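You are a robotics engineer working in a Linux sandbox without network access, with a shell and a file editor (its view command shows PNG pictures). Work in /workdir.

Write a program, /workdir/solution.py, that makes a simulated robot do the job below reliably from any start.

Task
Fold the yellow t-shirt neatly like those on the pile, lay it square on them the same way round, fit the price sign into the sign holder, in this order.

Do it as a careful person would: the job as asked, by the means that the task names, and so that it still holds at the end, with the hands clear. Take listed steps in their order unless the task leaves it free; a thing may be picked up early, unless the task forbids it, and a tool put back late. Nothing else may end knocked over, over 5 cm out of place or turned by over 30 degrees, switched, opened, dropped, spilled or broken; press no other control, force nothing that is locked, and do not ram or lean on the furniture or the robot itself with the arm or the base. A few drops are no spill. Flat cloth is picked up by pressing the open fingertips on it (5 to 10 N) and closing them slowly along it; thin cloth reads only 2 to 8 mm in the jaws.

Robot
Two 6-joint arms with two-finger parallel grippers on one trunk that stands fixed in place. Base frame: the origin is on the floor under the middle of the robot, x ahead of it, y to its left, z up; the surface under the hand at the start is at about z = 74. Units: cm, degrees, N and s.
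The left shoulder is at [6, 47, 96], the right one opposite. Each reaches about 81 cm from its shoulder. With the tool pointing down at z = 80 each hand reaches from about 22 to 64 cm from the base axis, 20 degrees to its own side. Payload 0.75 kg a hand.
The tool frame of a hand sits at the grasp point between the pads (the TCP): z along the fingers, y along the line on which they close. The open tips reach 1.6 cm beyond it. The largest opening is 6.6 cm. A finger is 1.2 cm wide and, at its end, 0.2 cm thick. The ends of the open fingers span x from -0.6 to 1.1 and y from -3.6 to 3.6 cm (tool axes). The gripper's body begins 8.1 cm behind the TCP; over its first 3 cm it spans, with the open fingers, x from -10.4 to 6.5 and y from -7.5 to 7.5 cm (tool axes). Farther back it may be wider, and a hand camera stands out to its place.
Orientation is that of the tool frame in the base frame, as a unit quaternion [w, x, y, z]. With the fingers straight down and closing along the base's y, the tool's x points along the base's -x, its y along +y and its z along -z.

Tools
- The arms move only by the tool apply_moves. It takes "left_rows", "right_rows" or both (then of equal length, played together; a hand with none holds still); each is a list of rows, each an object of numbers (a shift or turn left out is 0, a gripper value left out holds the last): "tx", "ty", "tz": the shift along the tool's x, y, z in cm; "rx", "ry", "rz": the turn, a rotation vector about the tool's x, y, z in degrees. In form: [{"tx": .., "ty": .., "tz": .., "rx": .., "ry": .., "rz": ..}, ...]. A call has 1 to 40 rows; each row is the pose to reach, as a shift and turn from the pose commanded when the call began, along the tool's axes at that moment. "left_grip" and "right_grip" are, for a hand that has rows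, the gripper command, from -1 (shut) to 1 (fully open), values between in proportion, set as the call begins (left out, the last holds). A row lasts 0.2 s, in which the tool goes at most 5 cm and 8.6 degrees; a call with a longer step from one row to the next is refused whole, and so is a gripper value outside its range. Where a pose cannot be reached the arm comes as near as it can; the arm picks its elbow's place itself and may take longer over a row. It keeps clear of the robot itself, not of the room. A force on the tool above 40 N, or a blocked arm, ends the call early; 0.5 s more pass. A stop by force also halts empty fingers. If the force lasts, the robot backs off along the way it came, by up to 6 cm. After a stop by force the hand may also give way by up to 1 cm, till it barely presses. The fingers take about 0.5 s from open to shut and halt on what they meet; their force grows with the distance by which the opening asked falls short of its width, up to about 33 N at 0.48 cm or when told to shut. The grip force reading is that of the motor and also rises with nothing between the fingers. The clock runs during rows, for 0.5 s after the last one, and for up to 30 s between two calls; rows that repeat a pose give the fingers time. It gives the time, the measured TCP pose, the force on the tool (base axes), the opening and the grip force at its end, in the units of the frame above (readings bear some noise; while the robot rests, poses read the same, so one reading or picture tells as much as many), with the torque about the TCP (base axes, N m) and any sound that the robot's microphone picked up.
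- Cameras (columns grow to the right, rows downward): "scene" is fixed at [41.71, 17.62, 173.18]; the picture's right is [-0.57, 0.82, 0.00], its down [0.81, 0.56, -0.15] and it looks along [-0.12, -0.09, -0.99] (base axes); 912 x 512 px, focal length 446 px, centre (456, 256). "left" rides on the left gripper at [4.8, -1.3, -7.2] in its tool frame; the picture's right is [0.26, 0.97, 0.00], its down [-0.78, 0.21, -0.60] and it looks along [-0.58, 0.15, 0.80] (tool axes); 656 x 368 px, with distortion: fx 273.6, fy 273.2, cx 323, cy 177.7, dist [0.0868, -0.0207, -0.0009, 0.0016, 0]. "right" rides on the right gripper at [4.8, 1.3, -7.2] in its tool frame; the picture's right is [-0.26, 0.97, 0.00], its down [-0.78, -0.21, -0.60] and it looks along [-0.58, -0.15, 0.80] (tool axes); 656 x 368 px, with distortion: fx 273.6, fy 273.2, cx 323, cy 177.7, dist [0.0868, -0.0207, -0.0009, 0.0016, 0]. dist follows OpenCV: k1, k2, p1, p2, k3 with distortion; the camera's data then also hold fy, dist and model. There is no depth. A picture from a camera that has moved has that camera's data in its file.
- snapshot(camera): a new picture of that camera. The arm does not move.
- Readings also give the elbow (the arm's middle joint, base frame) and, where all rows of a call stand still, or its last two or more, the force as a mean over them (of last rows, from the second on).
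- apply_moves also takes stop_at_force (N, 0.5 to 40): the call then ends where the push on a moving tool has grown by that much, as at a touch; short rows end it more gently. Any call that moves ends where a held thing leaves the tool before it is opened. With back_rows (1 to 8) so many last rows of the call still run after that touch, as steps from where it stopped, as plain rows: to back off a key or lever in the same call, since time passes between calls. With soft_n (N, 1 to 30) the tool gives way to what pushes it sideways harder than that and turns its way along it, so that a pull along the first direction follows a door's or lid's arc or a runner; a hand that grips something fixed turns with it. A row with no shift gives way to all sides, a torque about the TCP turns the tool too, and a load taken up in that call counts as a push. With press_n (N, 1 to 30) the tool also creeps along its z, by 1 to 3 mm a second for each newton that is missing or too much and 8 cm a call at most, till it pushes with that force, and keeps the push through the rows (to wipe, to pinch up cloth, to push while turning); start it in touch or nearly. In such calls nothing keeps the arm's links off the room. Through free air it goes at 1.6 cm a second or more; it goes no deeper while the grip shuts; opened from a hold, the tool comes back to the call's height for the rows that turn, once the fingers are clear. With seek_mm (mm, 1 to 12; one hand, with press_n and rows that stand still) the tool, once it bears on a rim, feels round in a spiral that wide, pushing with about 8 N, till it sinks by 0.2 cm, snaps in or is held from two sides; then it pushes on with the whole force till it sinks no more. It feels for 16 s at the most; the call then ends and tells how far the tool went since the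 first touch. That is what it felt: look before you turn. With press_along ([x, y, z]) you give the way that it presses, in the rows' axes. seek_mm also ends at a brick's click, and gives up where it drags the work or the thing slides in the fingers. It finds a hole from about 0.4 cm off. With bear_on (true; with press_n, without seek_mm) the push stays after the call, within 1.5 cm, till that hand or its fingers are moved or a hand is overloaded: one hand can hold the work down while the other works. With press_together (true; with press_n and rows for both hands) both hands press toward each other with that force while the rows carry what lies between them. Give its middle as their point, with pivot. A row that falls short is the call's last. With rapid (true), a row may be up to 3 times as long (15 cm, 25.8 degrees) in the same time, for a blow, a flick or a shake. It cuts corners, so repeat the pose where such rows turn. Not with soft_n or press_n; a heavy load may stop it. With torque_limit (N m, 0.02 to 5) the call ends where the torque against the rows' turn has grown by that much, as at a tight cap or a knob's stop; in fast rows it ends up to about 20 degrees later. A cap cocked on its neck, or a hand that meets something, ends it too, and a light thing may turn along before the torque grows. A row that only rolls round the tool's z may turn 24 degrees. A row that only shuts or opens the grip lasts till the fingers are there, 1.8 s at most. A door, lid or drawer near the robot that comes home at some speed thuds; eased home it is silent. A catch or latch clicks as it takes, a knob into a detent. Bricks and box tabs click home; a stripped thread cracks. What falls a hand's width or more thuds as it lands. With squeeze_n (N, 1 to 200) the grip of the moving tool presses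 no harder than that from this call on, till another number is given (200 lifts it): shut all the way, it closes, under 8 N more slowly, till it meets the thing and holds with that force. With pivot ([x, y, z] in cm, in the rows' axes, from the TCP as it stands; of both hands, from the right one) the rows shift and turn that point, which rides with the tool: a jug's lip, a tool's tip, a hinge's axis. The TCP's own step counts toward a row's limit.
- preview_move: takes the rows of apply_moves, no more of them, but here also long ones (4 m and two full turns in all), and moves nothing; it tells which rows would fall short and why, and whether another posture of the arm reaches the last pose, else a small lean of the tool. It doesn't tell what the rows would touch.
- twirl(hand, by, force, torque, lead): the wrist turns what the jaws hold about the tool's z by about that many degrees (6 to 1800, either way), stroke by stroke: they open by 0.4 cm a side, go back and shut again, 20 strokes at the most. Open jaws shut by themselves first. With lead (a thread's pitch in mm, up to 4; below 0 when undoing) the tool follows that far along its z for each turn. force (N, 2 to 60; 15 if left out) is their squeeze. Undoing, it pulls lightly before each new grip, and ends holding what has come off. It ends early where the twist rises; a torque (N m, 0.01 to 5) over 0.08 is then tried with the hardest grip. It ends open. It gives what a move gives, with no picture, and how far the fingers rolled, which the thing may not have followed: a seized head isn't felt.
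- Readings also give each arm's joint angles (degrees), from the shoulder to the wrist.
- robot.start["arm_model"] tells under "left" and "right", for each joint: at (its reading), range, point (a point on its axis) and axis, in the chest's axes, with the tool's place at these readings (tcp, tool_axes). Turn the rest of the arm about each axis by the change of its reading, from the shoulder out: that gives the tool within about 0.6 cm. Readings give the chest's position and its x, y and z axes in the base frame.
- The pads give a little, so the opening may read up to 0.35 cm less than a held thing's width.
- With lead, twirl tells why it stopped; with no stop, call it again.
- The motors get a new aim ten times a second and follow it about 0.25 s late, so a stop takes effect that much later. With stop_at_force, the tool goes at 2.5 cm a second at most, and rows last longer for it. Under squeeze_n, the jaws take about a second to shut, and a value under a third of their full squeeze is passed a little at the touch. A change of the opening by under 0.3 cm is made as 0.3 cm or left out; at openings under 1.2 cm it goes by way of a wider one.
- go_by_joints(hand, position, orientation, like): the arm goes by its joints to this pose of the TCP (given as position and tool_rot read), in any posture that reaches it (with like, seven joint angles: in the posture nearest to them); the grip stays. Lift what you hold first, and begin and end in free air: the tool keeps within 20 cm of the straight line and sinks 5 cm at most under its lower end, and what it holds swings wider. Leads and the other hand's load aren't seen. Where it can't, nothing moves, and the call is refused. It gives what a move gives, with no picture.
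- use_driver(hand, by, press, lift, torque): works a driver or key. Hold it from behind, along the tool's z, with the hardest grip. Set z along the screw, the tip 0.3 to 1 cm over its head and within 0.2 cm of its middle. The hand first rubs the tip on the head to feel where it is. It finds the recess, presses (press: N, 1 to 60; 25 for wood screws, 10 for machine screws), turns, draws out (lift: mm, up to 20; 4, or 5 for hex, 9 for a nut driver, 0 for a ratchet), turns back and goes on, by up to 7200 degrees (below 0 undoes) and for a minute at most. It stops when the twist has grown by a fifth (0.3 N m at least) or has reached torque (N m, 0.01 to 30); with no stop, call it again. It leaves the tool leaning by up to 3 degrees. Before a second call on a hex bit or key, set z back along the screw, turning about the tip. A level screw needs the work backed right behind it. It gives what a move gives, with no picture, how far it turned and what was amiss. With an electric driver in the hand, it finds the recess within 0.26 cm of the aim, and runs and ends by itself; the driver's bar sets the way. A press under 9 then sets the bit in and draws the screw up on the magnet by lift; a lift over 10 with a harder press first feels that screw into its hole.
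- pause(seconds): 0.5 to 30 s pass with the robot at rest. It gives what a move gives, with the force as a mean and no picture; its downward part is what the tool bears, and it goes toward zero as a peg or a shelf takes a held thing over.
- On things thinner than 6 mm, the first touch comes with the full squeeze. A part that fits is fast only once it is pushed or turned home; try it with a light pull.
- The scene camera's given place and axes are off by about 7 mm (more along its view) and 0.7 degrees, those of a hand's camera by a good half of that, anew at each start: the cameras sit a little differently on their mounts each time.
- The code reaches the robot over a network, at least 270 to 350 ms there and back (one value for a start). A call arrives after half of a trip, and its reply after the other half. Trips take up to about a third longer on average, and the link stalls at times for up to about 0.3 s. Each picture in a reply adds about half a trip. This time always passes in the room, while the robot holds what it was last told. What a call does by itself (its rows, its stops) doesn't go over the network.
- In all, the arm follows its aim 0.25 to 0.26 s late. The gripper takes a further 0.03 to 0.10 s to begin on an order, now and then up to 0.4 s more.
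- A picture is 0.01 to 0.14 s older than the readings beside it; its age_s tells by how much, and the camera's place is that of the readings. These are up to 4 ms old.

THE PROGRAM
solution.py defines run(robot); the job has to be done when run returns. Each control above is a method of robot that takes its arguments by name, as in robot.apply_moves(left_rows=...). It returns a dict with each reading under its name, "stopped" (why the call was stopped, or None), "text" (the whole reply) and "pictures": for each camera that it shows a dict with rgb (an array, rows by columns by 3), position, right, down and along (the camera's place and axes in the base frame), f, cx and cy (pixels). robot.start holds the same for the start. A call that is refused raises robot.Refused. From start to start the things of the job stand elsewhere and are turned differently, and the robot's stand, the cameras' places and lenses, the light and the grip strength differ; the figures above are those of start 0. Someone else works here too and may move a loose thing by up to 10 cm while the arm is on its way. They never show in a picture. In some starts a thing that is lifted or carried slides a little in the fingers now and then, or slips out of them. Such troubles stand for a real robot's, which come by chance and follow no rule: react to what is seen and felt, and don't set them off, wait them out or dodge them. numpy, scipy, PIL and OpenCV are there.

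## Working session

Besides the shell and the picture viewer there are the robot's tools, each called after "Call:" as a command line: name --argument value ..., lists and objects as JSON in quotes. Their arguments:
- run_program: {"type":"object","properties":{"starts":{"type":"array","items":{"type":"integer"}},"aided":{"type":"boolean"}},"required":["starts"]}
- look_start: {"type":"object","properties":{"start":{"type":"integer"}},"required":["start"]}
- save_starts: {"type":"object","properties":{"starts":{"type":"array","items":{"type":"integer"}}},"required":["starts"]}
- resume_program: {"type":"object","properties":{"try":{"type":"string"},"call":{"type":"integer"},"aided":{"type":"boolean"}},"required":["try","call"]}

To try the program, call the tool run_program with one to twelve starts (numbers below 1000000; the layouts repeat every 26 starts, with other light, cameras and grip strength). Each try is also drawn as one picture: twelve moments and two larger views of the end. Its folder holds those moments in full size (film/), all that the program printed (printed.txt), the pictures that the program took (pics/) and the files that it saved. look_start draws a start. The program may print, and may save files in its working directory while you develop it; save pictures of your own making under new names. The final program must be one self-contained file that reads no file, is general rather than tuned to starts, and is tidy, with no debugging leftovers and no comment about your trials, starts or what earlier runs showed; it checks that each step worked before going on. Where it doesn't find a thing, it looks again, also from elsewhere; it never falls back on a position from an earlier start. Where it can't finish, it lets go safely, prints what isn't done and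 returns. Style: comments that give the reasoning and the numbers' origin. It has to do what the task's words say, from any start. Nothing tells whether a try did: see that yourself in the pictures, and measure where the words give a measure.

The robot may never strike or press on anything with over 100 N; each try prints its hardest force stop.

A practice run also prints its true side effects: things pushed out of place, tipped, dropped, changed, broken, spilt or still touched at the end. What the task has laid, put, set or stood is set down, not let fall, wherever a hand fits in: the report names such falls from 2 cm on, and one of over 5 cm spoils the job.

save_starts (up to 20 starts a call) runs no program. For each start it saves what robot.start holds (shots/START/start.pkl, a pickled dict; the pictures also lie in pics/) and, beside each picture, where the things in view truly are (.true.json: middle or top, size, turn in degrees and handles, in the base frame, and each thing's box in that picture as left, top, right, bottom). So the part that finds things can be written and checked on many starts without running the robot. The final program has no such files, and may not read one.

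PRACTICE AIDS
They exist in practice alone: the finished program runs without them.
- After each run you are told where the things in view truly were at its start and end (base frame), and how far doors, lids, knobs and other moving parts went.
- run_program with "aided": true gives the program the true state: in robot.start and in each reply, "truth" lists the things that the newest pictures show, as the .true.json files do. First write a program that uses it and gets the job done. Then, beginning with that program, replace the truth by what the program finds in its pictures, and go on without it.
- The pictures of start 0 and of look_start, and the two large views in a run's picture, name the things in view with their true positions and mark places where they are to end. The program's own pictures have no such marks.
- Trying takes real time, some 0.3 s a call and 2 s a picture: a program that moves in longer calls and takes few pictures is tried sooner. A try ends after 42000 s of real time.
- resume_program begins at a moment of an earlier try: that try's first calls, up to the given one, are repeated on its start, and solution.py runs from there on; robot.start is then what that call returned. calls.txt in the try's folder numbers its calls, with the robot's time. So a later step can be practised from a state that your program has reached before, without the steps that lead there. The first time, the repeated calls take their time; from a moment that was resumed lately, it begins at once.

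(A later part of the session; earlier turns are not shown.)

```bash
cd /workdir && cat dev/e30.py; cat dev/rl.py; python3 dev/rl.py 040 | head -80
```

```text
Job.inspect=lambda s:None
def peek(s):
    s.k=getattr(s,'k',0)+1
    if s.k in getattr(s,'peeks',()): s.scene(); log('PEEK',s.k)
Job.peek=peek
CHORD=[(8,12.3),(4,10),(-3,5),(-5.6,2.9),(-5.6,2.9)]
ARC=[(5.5,13.8),(1,11.5),(-2.5,7.8),(-5.6,2.9),(-5.6,2.9)]
DRAG=[(-6.5,33),(-6.5,27.5),(-1.5,22.2),(3,17.3),(7,17.3),(11,17.3)]
SLIP=[(-3.5,33),(-3.5,28),(1,23.4),(5.5,18.7)]
V=[(DRAG+[(10.6,13.2)]+CHORD,1.0,1.0),
   (SLIP+[(10.4,13.2),(10.4,13.2)]+CHORD,2.2,1.8),
   (SLIP+[(9,14.8),(9,14.8)]+ARC,1.5,1.3),
   (DRAG+[(9,15)]+ARC,2.2,1.8),
   (DRAG+[(9.5,14.4)]+CHORD,0,0.3)]
def finish(s,spots,headings):
    P=s.room.pile; first=int(abs(s.home.origin[0]*100))%5
    for k in range(5):
        n=(first+k)%5; s.k=0; s.peeks=(len(V[n][0])-5,len(V[n][0])-3)
        s.lay(spots,headings,*V[n])
        s.scene(); log('HELD%d'%n,k); rel(P)
        s.picture('left'); s.picture('right')
    s.leave_fold(-P.left)
Job.finish=finish
def main(robot):
    job=Job(robot); job.survey()
    job.attempt('fold',job.fold_shirt)
"""rl.py run: truth of each lay"""
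import sys,glob,re; sys.path.insert(0,'/workdir/dev')
from pk import *
import collections; A=collections.defaultdict(list)
for d in sorted(glob.glob(f'/workdir/runs/{sys.argv[1]}_start*')):
    L=open(d+'/log.txt').read().split('\n')
    for k,l in enumerate(L):
        if l.startswith(('HELD0','HELD1','HELD2','HELD3','HELD4','HELD5','STATE laid')) and 'REL' in L[k+1]:
            q=nums(L[k+1]); A[l[:5]].append(q)
            print(d.split('start')[1].rjust(3),l[:5],'hemL %5.1f %5.1f hemR %5.1f %5.1f slR %5.1f %5.1f slL %5.1f %5.1f neck %5.1f %5.1f | NR %5.1f %5.1f FR %5.1f %5.1f FL %5.1f %5.1f NL %5.1f %5.1f top %.1f'%tuple(q))
for k,a in A.items():
    for n,f in(('mean',np.mean),('sd  ',np.std)): print(n,k,'hemL %5.1f %5.1f hemR %5.1f %5.1f slR %5.1f %5.1f slL %5.1f %5.1f neck %5.1f %5.1f | NR %5.1f %5.1f FR %5.1f %5.1f FL %5.1f %5.1f NL %5.1f %5.1f top %.1f'%tuple(f(a,0)))
108 HELD4 hemL   8.0   0.4 hemR   7.0  -2.7 slR  -0.7   3.9 slL   1.3  -0.9 neck   8.3  -0.4 | NR -10.7  -7.0 FR   9.9  -6.8 FL   9.7   8.6 NL -11.8   7.1 top 82.3
108 HELD0 hemL   7.3  -1.4 hemR   7.4  -2.2 slR  -1.4   4.4 slL   2.1  -4.9 neck   8.8  -1.3 | NR -10.7  -6.8 FR   9.5  -7.2 FL  10.3   7.6 NL -11.3   7.7 top 82.5
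108 HELD1 hemL   6.5  -4.1 hemR   7.8  -2.2 slR  -0.8   4.2 slL   3.0  -1.9 neck   8.6  -0.1 | NR -10.7  -6.8 FR  10.4  -6.8 FL  10.5   5.6 NL -10.7   7.1 top 83.4
108 HELD2 hemL   6.5  -4.0 hemR   7.8  -2.4 slR  -1.7   3.0 slL   3.8  -1.7 neck   8.8  -1.1 | NR -10.8  -7.6 FR   9.6  -7.3 FL  10.5   4.6 NL -11.1   7.2 top 83.1
108 HELD3 hemL   6.5  -2.0 hemR   7.3  -2.3 slR  -1.1   3.6 slL   1.8  -2.8 neck   8.8  -0.1 | NR -10.6  -7.0 FR   9.3  -7.5 FL   7.6  10.4 NL -12.5   6.8 top 82.6
108 STATE hemL   6.5  -2.0 hemR   7.2  -1.9 slR  -1.1   3.7 slL   1.8  -2.8 neck   8.8  -0.0 | NR -10.1  -8.4 FR   9.9  -7.0 FL   8.1   9.9 NL -12.4   6.8 top 82.3
110 HELD2 hemL   8.4  -1.2 hemR   9.2  -8.1 slR   2.3   3.7 slL  -3.5  -0.9 neck   7.6   0.7 | NR -10.3  -7.4 FR   9.1  -8.4 FL   7.9   7.9 NL -13.0   4.8 top 81.9
110 HELD3 hemL   7.4   2.3 hemR   9.6  -7.8 slR   1.8   2.7 slL  -2.9  -3.5 neck   7.8   0.6 | NR -10.9  -7.2 FR   9.5  -8.2 FL   7.6  10.2 NL -13.8   7.2 top 82.1
110 HELD4 hemL   9.2   2.1 hemR   9.3  -7.5 slR   2.7   4.4 slL  -1.7  -4.4 neck   7.6   0.5 | NR -10.8  -7.0 FR   9.4  -7.9 FL   8.6   9.8 NL -11.9   7.5 top 82.4
110 HELD0 hemL   8.8   0.9 hemR   9.4  -7.7 slR   2.3   4.2 slL  -1.3  -5.2 neck   8.0   0.4 | NR -10.8  -7.0 FR   9.4  -8.0 FL   9.5   9.0 NL -12.5   7.8 top 82.3
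110 HELD1 hemL   8.5  -1.5 hemR   9.5  -7.7 slR   2.6   4.2 slL  -3.8  -2.8 neck   7.8   0.6 | NR -10.7  -7.0 FR   9.5  -8.0 FL   9.1   8.0 NL -12.5   5.5 top 82.3
110 STATE hemL   8.4  -1.5 hemR   9.8  -7.5 slR   2.5   4.3 slL  -3.8  -2.8 neck   7.7   0.5 | NR -11.3  -7.8 FR  10.1  -8.4 FL   9.0   8.0 NL -12.5   5.8 top 82.1
112 HELD4 hemL   6.5  -1.6 hemR   8.3  -4.2 slR   1.4   4.4 slL  -4.4  -3.5 neck   8.8   2.3 | NR  -9.1  -7.2 FR  10.4  -6.2 FL   7.8   8.8 NL -12.9   7.2 top 82.2
112 HELD0 hemL   6.5  -1.8 hemR   8.9  -4.7 slR   2.0   4.8 slL  -4.4  -4.6 neck   9.0   2.2 | NR  -9.3  -7.1 FR  11.1  -5.7 FL   8.4   8.8 NL -12.8   7.7 top 81.9
112 HELD1 hemL   7.3  -2.7 hemR   9.6  -4.9 slR   2.5   2.3 slL  -4.4  -1.9 neck   9.6   2.1 | NR -10.1  -6.5 FR  10.1  -6.8 FL  10.2   7.8 NL -10.2   9.3 top 83.5
112 HELD2 hemL   8.2  -4.0 hemR   9.5  -5.8 slR   2.3   1.9 slL  -4.0  -1.9 neck   9.2   2.1 | NR -10.2  -7.3 FR  10.3  -6.6 FL   9.6   7.7 NL -11.8   6.0 top 83.6
112 HELD3 hemL   7.2  -0.1 hemR   9.6  -5.8 slR   1.6   4.4 slL  -2.8  -3.7 neck   9.3   2.3 | NR -10.1  -6.4 FR  10.3  -6.6 FL   8.9   8.8 NL -13.1   7.4 top 82.4
112 STATE hemL   7.1  -0.1 hemR   9.3  -5.8 slR   1.6   4.4 slL  -2.8  -3.7 neck   9.2   1.4 | NR -10.3  -8.1 FR  10.6  -7.8 FL   9.1   8.4 NL -13.1   7.2 top 81.7
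113 HELD3 hemL   8.9   4.5 hemR   9.8  -7.1 slR   0.2   1.1 slL   0.9  -2.0 neck  10.2  -0.0 | NR  -9.0  -8.4 FR   9.8  -8.6 FL   9.8  10.1 NL -11.8   7.9 top 83.4
113 HELD4 hemL   8.8   2.2 hemR   9.0  -6.7 slR   0.9   3.2 slL   0.3  -3.7 neck   9.9   0.2 | NR  -9.7  -7.8 FR   9.2  -8.1 FL  10.0   9.2 NL -11.5   8.3 top 83.3
113 HELD0 hemL   9.2   2.1 hemR   9.3  -7.0 slR   1.4   3.3 slL   0.6  -3.9 neck  10.0   0.1 | NR  -9.4  -7.6 FR   9.2  -8.5 FL  10.2   9.3 NL -11.4   8.2 top 82.9
113 HELD1 hemL   9.7   1.9 hemR   9.5  -7.1 slR   0.7   2.7 slL  -0.2  -2.0 neck  10.8   0.1 | NR  -9.8  -7.3 FR   9.6  -8.0 FL  11.3   8.9 NL  -9.6   9.9 top 84.5
113 HELD2 hemL  10.2   2.9 hemR  10.1  -8.2 slR   2.0   0.5 slL   2.1  -0.3 neck  10.8   0.2 | NR -10.1  -7.3 FR  10.0  -8.8 FL  10.6   8.6 NL -10.6   7.0 top 83.7
113 STATE hemL  10.2   2.9 hemR  10.2  -8.5 slR   2.0   0.4 slL   2.1  -0.3 neck  10.9  -0.1 | NR -10.1  -8.2 FR   9.9 -10.7 FL  10.6   8.5 NL  -9.8   7.8 top 82.0
117 HELD0 hemL   9.7   3.3 hemR   8.2  -4.2 slR  -0.3   4.8 slL   0.1  -2.2 neck   8.8   0.3 | NR -10.2  -6.8 FR   9.2  -6.3 FL   9.4  10.3 NL -11.3   7.9 top 82.2
117 HELD1 hemL   9.3   0.5 hemR   8.5  -4.5 slR  -0.7   4.1 slL  -1.0  -1.9 neck   8.9   0.1 | NR -10.4  -7.2 FR   9.6  -7.3 FL   9.7   8.9 NL -11.2   6.9 top 82.1
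117 HELD2 hemL   9.2   0.4 hemR   8.7  -5.9 slR  -1.2   3.2 slL  -0.9  -2.0 neck   8.9   0.1 | NR -10.7  -7.3 FR   9.3  -8.1 FL   9.5   8.8 NL -12.0   6.3 top 82.6
117 HELD3 hemL   8.9   4.5 hemR   8.8  -6.3 slR  -0.9   3.4 slL   1.1  -2.5 neck   8.6   0.5 | NR -10.5  -7.2 FR   9.4  -8.3 FL   8.4  10.3 NL -12.9   6.9 top 82.7
117 HELD4 hemL   9.0   3.4 hemR   8.2  -4.2 slR  -0.8   4.4 slL   1.8  -2.7 neck   8.4   0.6 | NR -10.7  -7.1 FR   9.3  -7.1 FL   8.6  10.5 NL -12.6   6.5 top 82.0
117 STATE hemL   9.0   3.4 hemR   8.2  -4.2 slR  -0.9   4.3 slL   1.8  -2.7 neck   8.2   0.6 | NR -10.9  -8.6 FR   9.7  -8.5 FL   8.6  10.5 NL -12.7   6.5 top 81.6
118 HELD0 hemL   7.0   5.3 hemR   9.1  -6.7 slR   1.9   5.6 slL  -1.6  -2.0 neck   7.9   2.3 | NR -10.5  -6.1 FR   8.7  -7.8 FL   7.2  10.8 NL -13.3   8.9 top 82.1
118 HELD1 hemL   6.9   3.5 hemR  10.0  -5.6 slR   0.8   4.5 slL  -1.3  -1.5 neck   7.9   2.0 | NR -10.5  -6.2 FR   9.7  -7.1 FL   8.2  10.3 NL -13.7   8.7 top 82.0
118 HELD2 hemL   7.8   2.8 hemR   9.6  -7.6 slR   0.6   3.9 slL  -2.7  -1.8 neck   8.4   1.1 | NR  -8.7  -8.2 FR   9.3  -8.2 FL   8.8   9.4 NL -12.8   9.2 top 83.5
118 HELD3 hemL   7.4   6.5 hemR   9.8  -7.6 slR   0.1   2.7 slL  -0.7  -2.3 neck   7.9   1.9 | NR  -8.6  -8.9 FR   9.7  -8.1 FL   7.4  10.5 NL -14.1   8.0 top 82.7
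118 HELD4 hemL   7.4   6.5 hemR   9.3  -7.2 slR   2.2   5.4 slL  -1.6  -1.0 neck   7.8   2.1 | NR -10.7  -6.2 FR   8.9  -8.2 FL   7.9  10.7 NL -13.9   9.5 top 82.6
118 STATE hemL   7.4   6.5 hemR   9.3  -7.3 slR   2.2   5.4 slL  -1.6  -1.0 neck   7.7   1.8 | NR -10.6  -7.8 FR   9.3  -8.6 FL   7.9  10.6 NL -14.0   9.6 top 81.1
119 HELD1 hemL  10.9   3.6 hemR   9.0  -3.7 slR   0.2   3.4 slL  -0.1  -0.5 neck  10.3   0.3 | NR  -9.0  -7.3 FR   8.5  -7.6 FL  10.9   9.1 NL -10.8   7.4 top 82.9
119 HELD2 hemL  10.4   3.2 hemR   8.5  -5.7 slR  -0.6   2.8 slL  -0.9   0.0 neck  10.0   0.2 | NR  -8.5  -8.5 FR   8.6  -7.5 FL  10.1   8.8 NL -11.8   5.5 top 82.6
119 HELD3 hemL  10.5   5.8 hemR   9.5  -6.4 slR   0.0   1.9 slL   0.4  -1.1 neck  10.4  -0.1 | NR  -9.1  -8.1 FR   8.7  -8.5 FL  10.4   9.9 NL -11.2   8.0 top 82.4
119 HELD4 hemL  11.2   4.3 hemR   9.0  -6.0 slR   1.4   4.1 slL   1.4  -2.8 neck  10.5   0.1 | NR -10.3  -6.4 FR   8.4  -7.8 FL  11.3   9.2 NL  -9.9   7.9 top 83.3
119 HELD0 hemL  11.5   4.2 hemR   9.2  -6.2 slR   1.7   3.9 slL   0.8  -2.0 neck  10.6   0.0 | NR -10.1  -6.5 FR   8.6  -8.1 FL  11.7   9.2 NL  -9.6   8.2 top 82.4
119 STATE hemL  11.6   3.7 hemR   9.1  -7.4 slR   2.0   3.4 slL   0.8  -2.0 neck  10.6  -1.9 | NR -10.3  -8.1 FR   8.7 -10.3 FL  11.8   8.1 NL  -9.3   7.8 top 82.0
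122 HELD0 hemL   9.3   3.7 hemR   9.5  -3.1 slR  -0.0   4.7 slL   0.8  -2.0 neck   9.0   0.7 | NR  -9.9  -7.0 FR   9.2  -7.6 FL  10.0  10.1 NL -11.6   8.3 top 82.5
122 HELD1 hemL   8.9   3.0 hemR   9.0  -2.3 slR  -0.0   4.3 slL  -0.1  -0.9 neck   9.0  -0.9 | NR -10.0  -7.3 FR   9.6  -7.0 FL  10.7   8.6 NL -10.9   9.5 top 82.6
122 HELD2 hemL   9.5   7.8 hemR   9.8  -4.9 slR   0.4   4.2 slL   0.5  -0.4 neck   8.8   0.7 | NR  -9.8  -7.2 FR   8.9  -8.1 FL   8.9  11.1 NL -11.4   6.9 top 82.4
122 HELD3 hemL   8.9   2.8 hemR   9.8  -5.7 slR  -0.1   3.8 slL  -1.2  -3.3 neck   8.9   0.3 | NR -10.0  -7.6 FR   8.7  -8.4 FL  10.0   9.4 NL -11.5   9.1 top 82.7
122 HELD4 hemL   9.2   3.5 hemR   9.5  -5.4 slR  -0.9   3.5 slL   1.2  -3.6 neck   8.5   0.9 | NR -10.0  -7.1 FR   8.2  -8.5 FL   9.7   9.6 NL -12.3   7.3 top 82.1
122 STATE hemL   9.3   2.6 hemR   9.3  -7.0 slR  -0.6   2.6 slL   1.2  -3.6 neck   8.5  -0.7 | NR -10.5  -8.2 FR   8.1 -11.0 FL   9.9   9.3 NL -12.1   7.1 top 81.9
123 HELD2 hemL   5.7  -1.7 hemR   8.3  -5.3 slR   0.6   2.6 slL  -2.6   0.4 neck   7.9   0.5 | NR  -9.5  -7.6 FR   9.1  -7.4 FL   6.2   8.1 NL -14.1   5.4 top 82.0
123 HELD3 hemL   5.8   2.9 hemR   8.7  -5.4 slR   0.0   3.8 slL  -1.9   0.7 neck   8.2   0.4 | NR  -9.4  -7.6 FR   9.1  -7.6 FL   6.5  10.4 NL -14.0   7.7 top 82.0
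123 HELD4 hemL   6.3   1.7 hemR   8.0  -4.0 slR   1.9   4.9 slL  -0.5  -3.8 neck   8.3   0.7 | NR -11.1  -5.9 FR   8.9  -7.1 FL   7.2   9.7 NL -13.6   7.5 top 81.9
123 HELD0 hemL   6.6   1.6 hemR   8.6  -3.6 slR   2.4   5.3 slL   0.9  -4.3 neck   8.7   0.6 | NR -11.1  -6.1 FR   9.0  -6.9 FL   7.0  10.0 NL -13.0   8.0 top 82.0
123 HELD1 hemL   5.8   1.1 hemR   8.6  -4.1 slR   2.0   5.1 slL  -0.1  -2.5 neck   8.5   0.7 | NR -11.2  -6.3 FR   9.1  -7.2 FL   7.5   8.4 NL -13.3   7.2 top 82.0
123 STATE hemL   5.8   1.1 hemR   8.7  -4.2 slR   1.9   5.2 slL   0.0  -2.4 neck   8.6   0.8 | NR -10.2  -7.9 FR   9.0  -8.0 FL   7.5   8.7 NL -13.3   7.2 top 81.6
124 HELD2 hemL   6.2  -0.1 hemR   9.3  -8.8 slR   2.0   0.7 slL  -0.5   0.1 neck   9.1   0.1 | NR  -8.6  -8.6 FR   9.4  -9.2 FL   7.0   9.5 NL -13.0   6.9 top 83.0
124 HELD3 hemL   3.8   1.5 hemR   9.3  -8.2 slR   2.6  -0.1 slL  -1.2   0.5 neck   9.1  -0.1 | NR  -8.8  -8.6 FR   9.6  -9.0 FL   6.5   9.7 NL -13.6   9.6 top 82.7
124 HELD4 hemL   5.6  -0.5 hemR   8.3  -5.8 slR   2.9   4.2 slL   0.3  -2.8 neck   9.1   0.5 | NR  -9.6  -7.2 FR   9.9  -6.2 FL   7.3   9.7 NL -11.6   8.9 top 82.6
124 HELD0 hemL   6.6   2.3 hemR   8.6  -6.3 slR   2.9   4.1 slL   1.5  -2.1 neck   9.2   0.5 | NR  -9.6  -7.1 FR  10.1  -6.3 FL   7.5  10.2 NL -12.3   8.7 top 83.5
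124 HELD1 hemL   5.4  -0.9 hemR   8.7  -6.8 slR   2.5   3.4 slL   0.1  -2.6 neck   9.2   0.2 | NR  -9.7  -7.4 FR   9.1  -7.6 FL   7.2   9.3 NL -11.2   8.1 top 83.9
124 STATE hemL   5.4  -0.9 hemR   8.4  -7.0 slR   2.6   3.4 slL   0.1  -2.6 neck   9.1  -0.5 | NR -10.4  -8.1 FR   9.3 -10.0 FL   6.8   9.5 NL -10.3   8.9 top 82.6
126 HELD3 hemL  10.6   4.3 hemR   9.8  -6.4 slR  -0.2   4.6 slL  -3.9  -3.4 neck   8.2   3.1 | NR  -9.3  -7.8 FR   9.4  -7.1 FL  10.7   9.7 NL -11.6   7.5 top 83.0
126 HELD4 hemL  10.5   3.6 hemR   9.2  -5.7 slR  -0.9   4.3 slL  -2.4  -5.3 neck   7.7   3.3 | NR -11.2  -5.1 FR   8.3  -7.5 FL  10.7  10.0 NL -13.0   6.2 top 82.4
126 HELD0 hemL  11.1   1.3 hemR   9.0  -5.9 slR  -0.1   3.9 slL  -2.9  -5.5 neck   8.8   2.6 | NR -11.1  -5.1 FR   8.1  -7.7 FL  12.1   7.8 NL -11.6   6.8 top 82.5
126 HELD1 hemL  11.4   1.6 hemR   8.9  -6.1 slR  -0.5   4.3 slL  -4.1  -3.0 neck   9.1   2.4 | NR  -9.9  -6.4 FR   8.4  -7.3 FL  12.6   7.8 NL -11.4   6.3 top 82.6
126 HELD2 hemL  11.6   3.1 hemR   9.4  -5.8 slR  -1.4   3.5 slL  -3.3  -3.1 neck   8.4   2.9 | NR -10.2  -6.5 FR   8.5  -7.3 FL  11.6   9.6 NL -12.3   4.9 top 83.7
126 STATE hemL  11.6   3.1 hemR   9.7  -4.6 slR  -1.4   3.5 slL  -3.3  -3.1 neck   8.5   2.9 | NR -10.5  -7.4 FR  10.3  -6.9 FL  11.6   9.6 NL -12.3   4.9 top 82.2
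135 HELD1 hemL   8.7   2.0 hemR   9.9  -3.7 slR  -2.1   3.7 slL   0.9  -0.8 neck   8.5   0.6 | NR -10.9  -5.8 FR   9.1  -6.7 FL   8.5   9.9 NL -12.7   6.3 top 82.2
135 HELD2 hemL   7.9   3.3 hemR   9.6  -5.0 slR  -2.5   3.9 slL   0.3  -1.4 neck   8.3   0.9 | NR  -9.1  -7.3 FR   9.1  -6.7 FL   7.7  10.6 NL -13.5   6.6 top 82.3
135 HELD3 hemL   7.2   5.9 hemR   9.8  -5.2 slR  -2.2   4.2 slL   0.1  -1.3 neck   8.3   0.9 | NR  -8.3  -7.7 FR   9.3  -6.7 FL   7.2  10.4 NL -13.9   8.2 top 83.0
135 HELD4 hemL   8.0   2.6 hemR   9.6  -3.9 slR  -2.3   4.5 slL   1.6  -3.1 neck   8.1   0.5 | NR -11.0  -5.8 FR   8.9  -6.9 FL   7.6  10.2 NL -13.3   6.4 top 82.1
135 HELD0 hemL   7.7   2.1 hemR   9.6  -3.8 slR  -1.3   6.1 slL   1.4  -3.5 neck   8.3   0.6 | NR -10.9  -5.9 FR   9.0  -6.8 FL   7.9   9.6 NL -13.4   7.2 top 81.9
135 STATE hemL   7.7   2.1 hemR   9.7  -3.8 slR  -1.3   6.1 slL   1.4  -3.5 neck   8.2   0.6 | NR -10.3  -7.4 FR   8.7  -8.1 FL   7.9   9.6 NL -13.3   7.3 top 81.9
mean HELD4 hemL   8.3   2.4 hemR   8.7  -5.3 slR   0.7   4.3 slL  -0.2  -3.1 neck   8.6   0.9 | NR -10.4  -6.6 FR   9.1  -7.4 FL   8.9   9.7 NL -12.4   7.5 top 82.4
sd   HELD4 hemL   1.6   2.1 hemR   0.7   1.4 slR   1.6   0.6 slL   1.9   1.2 neck   0.8   1.0 | NR   0.6   0.7 FR   0.7   0.7 FL   1.3   0.6 NL   1.1   1.0 top 0.4
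mean HELD0 hemL   8.4   2.0 hemR   8.9  -5.1 slR   1.0   4.6 slL  -0.2  -3.5 neck   8.9   0.8 | NR -10.3  -6.6 FR   9.3  -7.2 FL   9.3   9.4 NL -12.0   7.9 top 82.4
sd   HELD0 hemL   1.7   2.0 hemR   0.6   1.7 slR   1.4   0.8 slL   1.9   1.3 neck   0.7   1.1 | NR   0.6   0.7 FR   0.7   0.8 FL   1.6   0.9 NL   1.0   0.6 top 0.4
mean HELD1 hemL   8.3   0.7 hemR   9.1  -4.9 slR   0.6   3.8 slL  -0.9  -1.9 neck   9.0   0.7 | NR -10.2  -6.8 FR   9.4  -7.3 FL   9.7   8.6 NL -11.5   7.7 top 82.8
sd   HELD1 hemL   1.8   2.4 hemR   0.6   1.7 slR   1.5   0.8 slL   2.1   0.8 neck   0.8   1.0 | NR   0.6   0.5 FR   0.6   0.4 FL   1.6   1.2 NL   1.2   1.4 top 0.8
mean HELD2 hemL   8.5   1.0 hemR   9.2  -6.1 slR   0.2   2.8 slL  -1.0  -1.1 neck   8.8   0.7 | NR  -9.7  -7.6 FR   9.3  -7.8 FL   9.0   8.7 NL -12.3   6.4 top 82.9
sd   HELD2 hemL   1.7   3.3 hemR   0.7   1.7 slR   1.6   1.2 slL   2.3   1.0 neck   0.8   1.0 | NR   0.8   0.6 FR   0.5   0.8 FL   1.5   1.6 NL   1.0   1.2 top 0.6
```

```bash
cd /workdir && grep -h -B3 "^SEATED" runs/04[03]_*/log.txt runs/03[4-6]_*/log.txt | grep -E "SEATED|snap" | cut -c1-110 | paste - - | head -60; sed -n '/^SIGN/,$p' runs/043_start172/log.txt | cut -c1-200 | head -120
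```

```text
  snap 194 right ([38.4, -4.2, 77.1], -90.0, 0) ([55.6, -3.0], 16.0) ([55.3, -2.2], 13.0)	SEATED [-0.17  0.08  0.  ]
  snap 216 right ([33.4, -19.1, 77.1], -90.0, 0) ([56.6, -18.2], 13.0) ([56.5, -17.4], 9.0)	SEATED [-0.17  0.07  0.  ]
  snap 251 right ([38.4, 5.8, 77.1], -90.0, 0) ([63.7, 10.6], -5.0) ([64.8, 11.3], 0.0)	SEATED [0.21 0.05 0.  ]
  snap 246 right ([38.5, 0.9, 77.1], -91.0, 0) ([55.3, 4.5], 8.0) ([55.3, 4.3], 5.0)	SEATED [ 0.15 -0.05  0.  ]
  snap 203 right ([38.0, -4.2, 77.1], -90.0, 16) ([57.1, -0.3], -16.0) ([57.8, 0.2], -15.0)	SEATED [0.02 1.   0.  ]
  snap 218 right ([38.5, -4.2, 77.1], -90.0, 0) ([57.1, -0.3], -16.0) ([57.8, 0.2], -15.0)	SEATED [-0.05 -0.03  0.  ]
  snap 220 right ([43.4, -4.2, 77.1], -90.0, 0) ([63.8, -6.1], -11.0) ([63.6, -6.9], -14.0)	SEATED [0.15 0.13 0.  ]
  snap 272 right ([43.4, 0.9, 77.1], -90.0, 0) ([63.4, 6.6], -14.0) ([66.2, 6.6], -16.0)	SEATED [ 0.03 -0.05  0.  ]
  snap 228 right ([38.4, -14.0, 77.1], -90.0, 0) ([57.5, -14.5], 6.0) ([57.8, -15.4], 9.0)	SEATED [0.01 0.21 0.  ]
  snap 206 right ([33.4, 0.9, 77.1], -90.0, 0) ([56.2, 3.3], -2.0) ([56.6, 3.8], 0.0)	SEATED [-0.27  0.01  0.  ]
  snap 231 right ([43.5, -4.1, 77.1], -90.0, 0) ([58.7, -4.3], 15.0) ([58.6, -4.3], 12.0)	SEATED [0.04 0.17 0.  ]
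  snap 234 right ([43.5, -4.1, 77.1], -92.0, 0) ([64.6, -5.2], -8.0) ([66.2, -4.5], -5.0)	SEATED [0.13 0.07 0.  ]
  snap 163 right ([38.4, -4.1, 77.1], -90.0, 0) ([57.2, -0.7], 11.0) ([57.8, -1.1], 11.0)	SEATED [-0.03  0.05  0.  ]
  snap 201 right ([38.4, -14.1, 77.1], -90.0, 0) ([56.1, -16.4], 12.0) ([55.9, -15.1], 8.0)	SEATED [-0.25  0.17  0.  ]
  snap 217 right ([38.0, 0.9, 77.1], -90.0, 16) ([59.2, 1.1], 0.0) ([59.6, 1.6], 3.0)	SEATED [0.27 1.02 0.  ]
  snap 229 right ([38.6, 1.0, 77.1], -90.0, 0) ([59.2, 1.1], 0.0) ([59.6, 1.6], 3.0)	SEATED [ 0.35 -0.06  0.  ]
  snap 212 right ([33.4, -14.1, 77.1], -90.0, 0) ([49.6, -16.0], 4.0) ([50.4, -16.4], 6.0)	SEATED [0.05 0.12 0.  ]
  snap 174 right ([38.4, -4.2, 77.1], -90.0, 0) ([57.9, -4.1], 3.0) ([57.7, -3.7], -1.0)	SEATED [0.05 0.21 0.  ]
  snap 223 right ([38.4, -4.1, 77.1], -91.0, 0) ([57.2, 0.6], -15.0) ([57.9, 1.6], -12.0)	SEATED [-0.28  0.19  0.  ]
  snap 226 right ([43.4, -4.1, 77.1], -90.0, 0) ([64.0, -6.0], -8.0) ([64.9, -5.3], -7.0)	SEATED [0.06 0.06 0.  ]
  snap 255 right ([43.4, 0.9, 77.1], -90.0, 0) ([66.1, 5.2], -11.0) ([67.1, 6.1], -7.0)	SEATED [-0.01  0.23  0.  ]
  snap 179 right ([33.4, -9.1, 77.1], -90.0, 0) ([65.4, -3.9], 7.0) ([65.5, -4.8], 10.0)	SEATED [-0.07  0.15  0.  ]
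  snap 231 right ([38.4, -4.2, 77.1], -90.0, 0) ([59.1, -1.2], -1.0) ([59.3, -0.6], 3.0)	SEATED [-0.1   0.14  0.  ]
  snap 211 right ([43.4, -9.2, 77.1], -90.0, 0) ([62.7, -8.7], -3.0) ([62.4, -8.7], -5.0)	SEATED [-0.29  0.18  0.  ]
  snap 204 right ([38.4, -4.1, 77.1], -90.0, 0) ([55.8, -3.4], 10.0) ([56.2, -3.1], 4.0)	SEATED [-0.01 -0.06  0.  ]
  snap 126 right ([33.4, -19.1, 77.1], -90.0, 0) ([57.2, -17.1], 7.0) ([57.2, -16.4], 5.0)	SEATED [-0.21  0.03  0.  ]
  snap 195 right ([38.4, -14.1, 77.1], -90.0, 0) ([55.3, -15.6], 8.0) ([55.3, -14.8], 5.0)	SEATED [-0.17  0.1   0.  ]
  snap 179 right ([38.5, -4.2, 77.1], -91.0, 0) ([58.7, -7.1], 11.0) ([58.8, -6.3], 6.0)	SEATED [ 0.06 -0.27  0.  ]
  snap 214 right ([33.4, -9.2, 77.1], -90.0, 0) ([62.9, -2.9], 14.0) ([63.1, -3.6], 18.0)	SEATED [0.22 0.09 0.  ]
  snap 217 right ([38.4, -4.1, 77.1], -91.0, 0) ([57.5, 0.2], -17.0) ([58.1, 0.7], -15.0)	SEATED [-0.16  0.01  0.  ]
  snap 194 right ([38.4, -4.2, 77.1], -90.0, 0) ([60.7, -3.2], -8.0) ([61.2, -2.3], -6.0)	SEATED [ 0.04 -0.04  0.  ]
  snap 328 right ([33.4, 1.0, 77.1], -90.0, 0) ([54.2, -4.4], 1.0) ([54.1, -4.2], -2.0)	SEATED [0.19 0.15 0.  ]
  snap 251 right ([43.4, 0.9, 77.1], -90.0, 0) ([66.1, 5.8], -18.0) ([66.6, 6.2], -15.0)	SEATED [-0.01  0.2   0.  ]
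  snap 184 right ([38.6, -14.1, 77.1], -90.0, 0) ([58.5, -14.7], 10.0) ([58.7, -13.7], 6.0)	SEATED [-0.02 -0.07  0.  ]
  snap 212 right ([38.4, -4.2, 77.1], -90.0, 0) ([56.9, -0.7], -10.0) ([56.4, -1.5], -12.0)	SEATED [-0.07 -0.03  0.  ]
  snap 243 right ([43.5, -4.1, 77.1], -92.0, 0) ([61.9, -0.6], 5.0) ([62.0, -0.4], 7.0)	SEATED [-0.05 -0.09  0.  ]
  snap 154 right ([38.4, -4.1, 77.1], -90.0, 0) ([55.8, -4.3], 8.0) ([55.8, -3.5], 5.0)	SEATED [-0.09  0.09  0.  ]
  snap 215 right ([33.4, -19.1, 77.1], -90.0, 0) ([57.2, -17.3], 4.0) ([57.2, -16.8], 2.0)	SEATED [-0.27  0.05  0.  ]
  snap 187 right ([38.4, -14.1, 77.1], -90.0, 0) ([55.5, -16.4], 9.0) ([55.3, -15.3], 7.0)	SEATED [-0.14  0.09  0.  ]
  snap 225 right ([33.5, -14.1, 77.1], -90.0, 0) ([50.0, -16.6], 7.0) ([50.0, -15.9], 3.0)	SEATED [-0.14 -0.01  0.  ]
  snap 252 right ([43.4, 0.9, 77.1], -90.0, 0) ([65.9, 5.9], -16.0) ([66.5, 6.5], -14.0)	SEATED [-0.    0.06  0.  ]
  snap 200 right ([38.4, -4.1, 77.1], -90.0, 0) ([55.9, -4.3], 8.0) ([55.8, -3.5], 5.0)	SEATED [0.04 0.15 0.  ]
  snap 192 right ([33.4, -19.2, 77.1], -90.0, 0) ([57.9, -16.0], 14.0) ([57.8, -15.1], 11.0)	SEATED [-0.27 -0.01  0.  ]
  snap 187 right ([38.4, -14.1, 77.1], -90.0, 0) ([55.6, -15.6], 10.0) ([55.5, -14.7], 7.0)	SEATED [-0.02  0.04  0.  ]
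  snap 231 right ([33.5, -14.2, 77.1], -90.0, 0) ([52.2, -16.8], 12.0) ([52.1, -15.8], 9.0)	SEATED [0.02 0.09 0.  ]
  snap 223 right ([38.4, -4.2, 77.1], -90.0, 0) ([58.6, 0.7], -22.0) ([59.3, 0.7], -22.0)	SEATED [-0.11  0.03  0.  ]
  snap 179 right ([33.5, 0.9, 77.1], -91.0, 0) ([55.1, -5.4], -2.0) ([55.4, -5.8], 2.0)	SEATED [-0.09 -0.03  0.  ]
SIGN (33.0 -7.6 h52.4)
[134 close_view t=264.0 w=2595] r [33.6 -1.5 94.2] e[-0.1 -0.4 -0.8] F[-3 -5 -1] o2.51 g0.1 q[ 53   3  89 -31] 
[135 close_view t=265.3 w=2596] r [33.8 -1.2 87.3] e[ 0.1 -0.1 -0.2] F[0 1 1] o6.55 g0.1 q[ 61   4  77 -31] 
[136 close_view t=266.8 w=2597] r [33.8 -1.2 84.2] e[ 0.1 -0.1 -0.3] F[1 1 1] o6.55 g0.2 q[ 64   4  73 -31] 
[137 close_view t=268.1 w=2598] r [33.7 -1.2 84.2] e[ 0.  -0.2 -0.6] F[-1 -2  0] o6.55 g0.0 q[ 64   4  73 -31] 
[138 close_view t=269.4 w=2599] r [33.6 -1.3 84.2] e[-0.1 -0.4 -0.9] F[-3 -5  0] o6.55 g0.1 q[ 64   4  73 -31] 
  snap 139 right ([32.4, -7.5, 76.5], -120.0, 0) ([55.3, -6.1], 1.0) ([55.1, -5.8], -3.0)
CLOSE [(0.78, 3, (33.2 0.8 h90.7), 0)]
[140 close_view t=273.0 w=2603] r [31.3 -9.1 85.6] e[-0.3 -0.2 -1.9] F[ 3  4 -1] o6.55 g0.1 q[88  3 65  3] 
[141 close_view t=274.5 w=2604] r [31.5 -8.9 84.4] e[-0.1 -0.1 -0.2] F[0 2 2] o6.55 g0.1 q[91  3 60  3] 
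[142 close_view t=275.9 w=2605] r [31.5 -9.  84.3] e[-0.2 -0.1 -0.4] F[-1 -1  1] o6.55 g0.0 q[91  3 60  3] 
[143 close_view t=277.2 w=2605] r [31.4 -9.1 84.3] e[-0.4 -0.3 -0.5] F[-2 -4  1] o6.55 g0.0 q[90  3 61  3] 
  snap 144 right ([32.4, -7.5, 76.5], -120.0, 0) ([55.3, -6.1], 1.0) ([55.1, -5.8], -3.0)
CLOSE [(0.43, 4, (32.5 -7.3 h62.3), 0)]
[145 straddle t=281.6 w=2611] r [32.1 -7.4 82.5] e[-0.2 -0.5 -0.5] F[-2 -3  0] o5.05 g0.0 q[86  4 61 -6] 
[146 straddle t=282.9 w=2612] r [32.3 -7.  82.8] e[-0.2 -0.5 -0.6] F[-2 -5  0] o5.05 g0.1 q[84  4 62 -6] 
[147 straddle t=284.2 w=2613] r [32.4 -7.  83. ] e[-0.2 -0.5 -0.6] F[-4 -4  0] o5.05 g0.0 q[84  4 62 -6] 
[148 straddle t=286.2 w=2614] r [32.6 -6.7 81.1] e[-0.  -0.2 -0.4] F[ 0 -1  2] o5.05 g0.0 q[84  4 60 -6] 
[149 straddle t=288.2 w=2616] r [32.5 -6.9 78.8] e[ 0.1 -0.1 -0.2] F[1 1 2] o5.05 g0.0 q[86  4 56 -6] 
[150 straddle t=289.5 w=2617] r [32.4 -7.  78.4] e[ 0.1 -0.1 -0.3] F[1 1 2] o5.05 g0.0 q[86  4 55 -6] 
[151 shut_on_sign t=290.9 w=2618] r [32.4 -7.  78.4] e[ 0.1 -0.1 -0.3] F[1 1 7] o1.11 g24.4 q[86  4 55 -6] 
[152 pick_sign t=292.3 w=2619] r [31.8 -7.8 80.6] e[-0.5 -1.  -2.6] F[ 0  0 -3] o1.11 g24.4 q[85  3 61 -6] 
[153 insert_sign t=294.1 w=2621] r [33.1  0.  80.8] e[-0.2 -0.8 -0.7] F[-2 -5  1] o1.11 g23.8 q[ 77   2  52 -29] 
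[154 insert_sign t=295.4 w=2622] r [33.3  0.8 81.3] e[-0.2 -0.6 -0.8] F[-3 -5  0] o1.11 g24.3 q[ 74   2  53 -29] 
[155 insert_sign t=296.7 w=2624] r [33.3  0.9 81.4] e[-0.2 -0.5 -1. ] F[-1 -2  0] o1.11 g24.5 q[ 74   2  53 -29] 
[156 insert_sign t=299.2 w=2626] r [33.5  1.3 80.7] e[-0.  -0.  -1.7] F[ 0 -1  6] o1.11 g24.0 q[ 74   2  51 -29] 
[157 insert_sign t=302.4 w=2630] r [32.9  0.8 79.6] e[ 0.8  0.1 -1. ] F[ 9 10  4] o1.11 g23.6 q[ 78   1  47 -28] 
[158 insert_sign t=305.3 w=2633] r [32.6  0.2 80. ] e[0.2 0.3 0.3] F[13 12  6] o1.16 g23.6 q[ 80   1  46 -28] 
[159 insert_sign t=308.2 w=2636] r [32.9  0.6 79.9] e[-0.2 -0.6 -0.1] F[6 2 4] o1.18 g23.9 q[ 61   3  70 -30] 
[160 insert_sign t=310.1 w=2638] r [33.   0.6 79.8] e[ 0.1  0.  -0.1] F[7 2 8] o1.13 g23.8 q[ 61   3  69 -30] 
FOOT [33.04  0.28 75.44]
[161 insert_sign t=312.6 w=2640] r [33.   0.6 79.8] e[ 0.  0. -0.] F[7 3 7] o1.13 g23.7 q[ 61   3  69 -30] 
[162 fit_sign t=313.9 w=2642] r [32.8 -0.3 80.4] e[-0.1 -0.9 -3.4] F[ 9  2 -4] o1.2 g24.2 q[ 60   3  74 -30] 
[163 stand_sign t=315.6 w=2644] r [30.8 -7.2 79.6] e[-1.6 -0.3 -2.9] F[ 3  4 -1] o1.11 g24.1 q[85  4 61 -6] 
[164 set_down t=317.1 w=2645] r [31.1 -6.9 78.5] e[-1.3  0.1 -0.7] F[-1  0  9] o1.11 g23.6 q[86  5 57 -6] 
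[165 set_down t=318.3 w=2646] r [31.8 -7.2 78.6] e[-1.6 -0.2 -1.3] F[-3 -4  1] o1.11 g24.5 q[85  5 58 -7] 
[166 set_down t=320.2 w=2648] r [31.9 -7.2 78.5] e[-1.5 -0.2 -1.3] F[-4 -5  7] o1.11 g24.0 q[85  5 58 -7] 
[167 release t=321.6 w=2649] r [32.  -7.2 78. ] e[ 0.  -0.  -0.5] F[-1 -1  0] o6.55 g0.0 q[85  5 58 -7] 
[168 release t=323.1 w=2650] r [31.6 -7.6 84.9] e[-0.2 -0.5 -2.6] F[-1  0 -2] o6.55 g0.1 q[82  4 69 -7] 
[169 park t=324.4 w=2651] r [31.8 -7.2 93.4] e[ 0.  -0.1 -2.6] F[-1 -2 -2] o6.55 g0.1 q[73  4 83 -7] 
[170 park t=327.2 w=2653] r [ 32.8 -61.3 109.2] e[ 0.5 -0.1 -0.8] F[ 4 -2  0] o6.55 g0.1 q[94  4 96  0] 
  snap 171 scene ('own', [[60.7, -4.2, 79.4], [63.0, -7.4, 78.3], [55.8, -0.5, 80.1], [56.0, -4.7, 79.8]], [64.9, -6.6, 78.6], 82.2)
SIGN (31.9 -8.7 h52.0)
[172 close_view t=334.1 w=2659] r [33.7 -1.5 94.5] e[ 0.1 -0.4 -0.6] F[-4 -6 -2] o6.55 g0.0 q[ 52   4  90 -31] 
[173 close_view t=335.4 w=2659] r [33.7 -1.3 87.4] e[-0.  -0.1 -0.1] F[1 1 2] o6.55 g0.1 q[ 62   3  77 -31] 
[174 close_view t=336.9 w=2660] r [33.7 -1.2 84.3] e[ 0.  -0.1 -0.3] F[1 1 0] o6.55 g0.2 q[ 64   3  73 -32] 
[175 close_view t=338.1 w=2661] r [33.7 -1.2 84.2] e[-0.  -0.2 -0.5] F[-1 -2  1] o6.55 g0.1 q[ 64   3  73 -32] 
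[176 close_view t=339.5 w=2662] r [33.6 -1.4 84.2] e[-0.1 -0.4 -0.8] F[-3 -5  0] o6.55 g0.0 q[ 64   3  73 -32] 
  snap 177 right ([31.3, -8.6, 76.5], 62.0, 90) ([55.3, -6.1], 1.0) ([55.1, -5.8], -3.0)
CLOSE [(0.75, 3, (33.1 0.9 h90.6), 0)]
[178 close_view t=343.4 w=2666] r [ 30.2 -10.1  85.6] e[-0.3 -0.2 -1.9] F[2 4 0] o6.55 g0.0 q[92  4 63  4] 
[179 close_view t=344.9 w=2667] r [30.5 -9.9 84.4] e[-0.1  0.1 -0.2] F[0 0 2] o6.55 g0.1 q[95  4 59  4] 
[180 close_view t=346.1 w=2668] r [30.4 -9.9 84.3] e[-0.1  0.1 -0.3] F[-1  1  2] o6.55 g0.1 q[95  4 59  4] 
[181 close_view t=347.4 w=2669] r [ 30.5 -10.   84.3] e[-0.1 -0.  -0.5] F[ 0 -1  0] o6.55 g0.0 q[95  4 59  4] 
  snap 182 right ([31.3, -8.6, 76.5], 62.0, 90) ([55.3, -6.1], 1.0) ([55.1, -5.8], -3.0)
CLOSE [(0.34, 5, (31.2 -8.4 h65.6), 0)]
[183 straddle t=351.8 w=2674] r [30.9 -8.6 82.5] e[-0.2 -0.6 -0.5] F[-3 -3 -1] o4.96 g0.1 q[91  4 59 -8] 
[184 straddle t=353.1 w=2675] r [31.  -8.2 82.9] e[-0.1 -0.5 -0.6] F[-2 -4  0] o4.96 g0.1 q[89  4 60 -9] 
[185 straddle t=354.4 w=2676] r [31.1 -8.1 82.9] e[-0.1 -0.5 -0.6] F[-4 -4  1] o4.96 g0.1 q[89  4 60 -9] 
[186 straddle t=356.4 w=2677] r [31.2 -7.7 81.2] e[ 0.  -0.1 -0.2] F[0 2 1] o4.96 g0.0 q[89  4 57 -8] 
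[187 straddle t=358.5 w=2679] r [31.1 -8.  78.8] e[-0.  -0.  -0.1] F[0 1 1] o4.96 g0.1 q[91  4 54 -9] 
[188 straddle t=359.8 w=2679] r [31.  -8.1 78.5] e[-0.1 -0.  -0.1] F[0 0 2] o4.96 g0.0 q[91  4 53 -9] 
[189 shut_on_sign t=361.3 w=2681] r [31.  -8.1 78.4] e[-0.1 -0.  -0.1] F[ 0 -1  3] o1.11 g24.1 q[91  3 53 -9] 
[190 pick_sign t=362.6 w=2682] r [30.5 -8.9 80.6] e[-0.6 -0.8 -2.4] F[-1  0 -2] o1.11 g24.2 q[90  3 59 -8] 
[191 insert_sign t=364.3 w=2683] r [33.  -0.  80.9] e[-0.2 -0.8 -0.7] F[-1 -4  1] o1.11 g23.6 q[ 77   2  52 -29] 
[192 insert_sign t=365.5 w=2685] r [33.3  0.9 81.4] e[-0.1 -0.5 -0.8] F[-2 -5  1] o1.11 g24.5 q[ 74   2  53 -29] 
[193 insert_sign t=366.8 w=2686] r [33.3  0.9 81.4] e[-0.1 -0.4 -0.9] F[-2 -2  0] o1.11 g23.8 q[ 74   2  53 -29] 
[194 insert_sign t=369.3 w=2688] r [33.4  1.2 80.7] e[-0.  -0.  -1.6] F[0 1 6] o1.11 g24.1 q[ 74   2  51 -29] 
[195 insert_sign t=372.6 w=2692] r [32.8  0.7 79.8] e[ 0.8 -0.  -0.9] F[9 9 2] o1.11 g23.6 q[ 78   1  48 -28] 
[196 insert_sign t=375.3 w=2695] r [32.6  0.3 80. ] e[0.2 0.4 0.2] F[12 12  6] o1.16 g23.3 q[ 81   1  46 -28] 
[197 insert_sign t=377.9 w=2697] r [32.8  0.6 79.9] e[-0.2 -0.5 -0.1] F[6 1 4] o1.18 g24.1 q[ 61   3  69 -30] 
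[198 insert_sign t=379.8 w=2699] r [33.   0.6 79.8] e[ 0.1  0.  -0.1] F[7 2 8] o1.13 g24.2 q[ 61   3  69 -30] 
FOOT [33.02  0.41 75.38]
[199 insert_sign t=382.3 w=2702] r [33.   0.6 79.8] e[ 0.  0. -0.] F[6 2 7] o1.13 g23.9 q[ 61   3  69 -30] 
[200 fit_sign t=383.6 w=2703] r [32.8 -0.3 80.4] e[-0.1 -1.  -3.3] F[10  2 -5] o1.2 g23.2 q[ 60   3  73 -30] 
[201 stand_sign t=385.3 w=2705] r [29.4 -8.4 79.8] e[-1.6 -0.3 -2.6] F[ 4  4 -2] o1.11 g24.0 q[90  5 59 -9] 
[202 set_down t=386.8 w=2706] r [29.8 -8.  78.7] e[-1.3  0.1 -0.5] F[-1  0 13] o1.11 g24.4 q[91  5 55 -9] 
[203 set_down t=388.1 w=2707] r [30.4 -8.2 78.7] e[-1.8  0.  -0.9] F[-4 -2  3] o1.11 g24.5 q[ 90   5  56 -10] 
[204 set_down t=390.0 w=2709] r [30.4 -8.2 78.7] e[-1.7  0.  -0.9] F[-3 -4  5] o1.11 g24.2 q[ 90   5  56 -10] 
[205 release t=391.4 w=2710] r [30.6 -8.4 78.4] e[ 0.1 -0.2 -0.4] F[-2 -1  1] o6.59 g0.1 q[ 90   5  56 -10] 
[206 release t=392.9 w=2712] r [30.2 -8.6 85.5] e[-0.1 -0.5 -2.2] F[ 0  0 -2] o6.59 g0.1 q[87  4 68 -9] 
[207 park t=394.1 w=2712] r [30.4 -8.3 93.7] e[ 0.1 -0.2 -2.3] F[ 0 -1 -1] o6.59 g0.1 q[79  4 81 -9] 
[208 park t=396.9 w=2714] r [ 32.8 -61.3 109.2] e[ 0.5 -0.1 -0.8] F[ 3 -2  2] o6.59 g0.1 q[94  4 96  0] 
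  snap 209 scene ('own', [[60.7, -4.2, 79.4], [63.0, -7.4, 78.3], [55.8, -0.5, 80.1], [56.0, -4.7, 79.8]], [64.9, -6.6, 78.6], 82.2)
SIGN (27.9 -8.9 h54.2)
[210 close_view t=403.7 w=2720] r [33.7 -1.5 94.3] e[ 0.  -0.4 -0.8] F[-5 -6 -1] o6.59 g0.0 q[ 53   4  89 -31] 
[211 close_view t=405.0 w=2720] r [33.7 -1.2 87.3] e[ 0.  -0.1 -0.2] F[0 0 1] o6.59 g0.1 q[ 61   3  77 -31] 
[212 close_view t=406.5 w=2721] r [33.7 -1.3 84.2] e[-0.  -0.2 -0.4] F[1 1 1] o6.59 g0.2 q[ 64   3  72 -32] 
[213 close_view t=407.8 w=2722] r [33.6 -1.4 84. ] e[-0.1 -0.4 -0.8] F[-3 -6  0] o6.59 g0.1 q[ 64   3  73 -32] 
[214 close_view t=409.1 w=2723] r [33.7 -1.2 84.4] e[-0.1 -0.4 -0.8] F[-3 -6  0] o6.59 g0.0 q[ 63   3  74 -32] 
  snap 215 right ([27.7, -8.5, 74.6], 53.0, 90) ([55.3, -6.1], 1.0) ([55.1, -5.8], -3.0)
CLOSE [(0.77, 3, (33.1 0.8 h90.9), 0)]
[216 close_view t=412.7 w=2727] r [ 26.6 -10.5  85.9] e[ 0.1 -0.3 -1.6] F[ 3  4 -1] o6.59 g0.0 q[98  4 61  6] 
[217 close_view t=414.2 w=2728] r [ 26.8 -10.3  84.5] e[ 0.2 -0.  -0.1] F[1 1 2] o6.59 g0.1 q[101   3  56   6] 
[218 close_view t=415.5 w=2729] r [ 26.6 -10.2  84.4] e[ 0.2 -0.  -0.2] F[0 0 1] o6.59 g0.0 q[101   3  56   6] 
  snap 219 right ([27.7, -8.5, 74.6], 53.0, 90) ([55.3, -6.1], 1.0) ([55.1, -5.8], -3.0)
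CLOSE [(0.74, 11, (27.6 -8.6 h54.4), 1)]
TEXT (27.6 -8.6 h54.4) [ 0.   -0.77 75.2 ]
STAND UP [29.29 -9.87 75.58] [-0.58  0.41 -0.71] [ 27.7  -10.85  78.63] [ 0.58 -0.41 -0.71]
[220 stand_sign_up t=423.1 w=2737] r [29.5 -9.6 78.2] e[-0.5 -0.4 -0.4] F[-3 -1  1] o6.59 g0.0 q[  94   51   67 -134] 
[221 stand_sign_up t=424.5 w=2738] r [30.1 -9.1 76.5] e[-0.5 -0.4  0.1] F[-6 -9 12] o6.43 g0.0 q[  92   52   67 -135] 
[222 shut_on_sign t=426.3 w=2740] r [30.3 -8.9 76.5] e[-0.3 -0.2  0. ] F[-5 -4  8] o4.9 g23.6 q[  92   52   66 -135] 
[223 stand_sign_up t=432.7 w=2746] r [ 27.3 -11.7  83. ] e[-0.1 -0.4 -0.4] F[-1 -4  1] o4.9 g24.0 q[ 94 -37  76 -49] 
[224 set_down t=433.8 w=2747] r [ 27.3 -11.6  83. ] e[-0.1 -0.4  4.2] F[-1 -4  1] o4.9 g24.2 q[ 94 -37  76 -49] ["right hand out of reach, approached as far as the arm can: row 1 (row 1: the arm would
[225 set_down t=434.9 w=2748] r [ 27.3 -11.6  83. ] e[-0.1 -0.3  4.2] F[-1 -4  1] o4.9 g24.1 q[ 94 -37  76 -49] ["right hand out of reach, approached as far as the arm can: row 1 (row 1: the arm would
[226 set_down t=436.0 w=2749] r [ 27.3 -11.6  83. ] e[-0.1 -0.3  3.3] F[-1 -3  2] o4.9 g24.5 q[ 94 -37  76 -49] ["right hand out of reach, approached as far as the arm can: row 1 (row 1: the arm would
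[227 set_down t=437.1 w=2750] r [ 27.3 -11.6  83. ] e[-0.  0.  0.] F[-1 -4  2] o4.9 g24.0 q[ 94 -37  76 -49] ["right hand out of reach, approached as far as the arm can: row 1 (row 1: the arm would me
[228 release t=438.3 w=2751] r [ 27.3 -11.6  83. ] e[0. 0. 0.] F[-2 -4  2] o6.59 g0.1 q[ 94 -38  76 -49] 
[229 release t=439.8 w=2752] r [ 27.2 -11.7  90.2] e[-0.  -0.1 -1.8] F[ 0  0 -2] o6.59 g0.1 q[ 91 -36  85 -57] ['heard: thud']
[230 park t=440.9 w=2753] r [ 27.3 -11.6  93.5] e[-0.  -0.1 -1.8] F[ 0 -2 -2] o6.59 g0.1 q[ 88 -36  89 -60] 
[231 park t=444.1 w=2755] r [ 32.8 -61.4 109.2] e[ 0.5 -0.1 -0.8] F[ 3 -2  2] o6.59 g0.1 q[94  3 96  0] 
  snap 232 scene ('own', [[60.7, -4.2, 79.4], [63.0, -7.4, 78.3], [55.8, -0.5, 80.1], [56.0, -4.7, 79.8]], [64.9, -6.6, 78.6], 82.2)
[233 views t=449.6 w=2759] r [ 18.1 -26.4 111.6] e[-0.1 -0.3 -0.5] F[-1 -2 -2] o6.59 g0.1 q[107   3  92   0] 
  snap 234 right
[235 park t=453.0 w=2762] r [ 32.2 -61.1 109.6] e[-0.1  0.1 -0.4] F[-2  1 -4] o6.59 g0.0 q[95  4 96  0] 
[236 views t=458.4 w=2765] r [ 21.2 -25.2 111.6] e[-0.1 -0.3 -0.5] F[-2 -2 -1] o6.59 g0.1 q[103   4  91   0] 
  snap 237 right
[238 park t=461.7 w=2768] r [ 32.2 -61.  109.6] e[-0.1  0.2 -0.4] F[-2  2 -3] o6.59 g0.0 q[95  3 96  0] 
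[239 views t=466.8 w=2772] l [ 21.3  26.5 111.6] e[-0.1  0.4 -0.4] F[0 2 0] o6.58 g0.0 q[104   1  91   0] 
  snap 240 left
```

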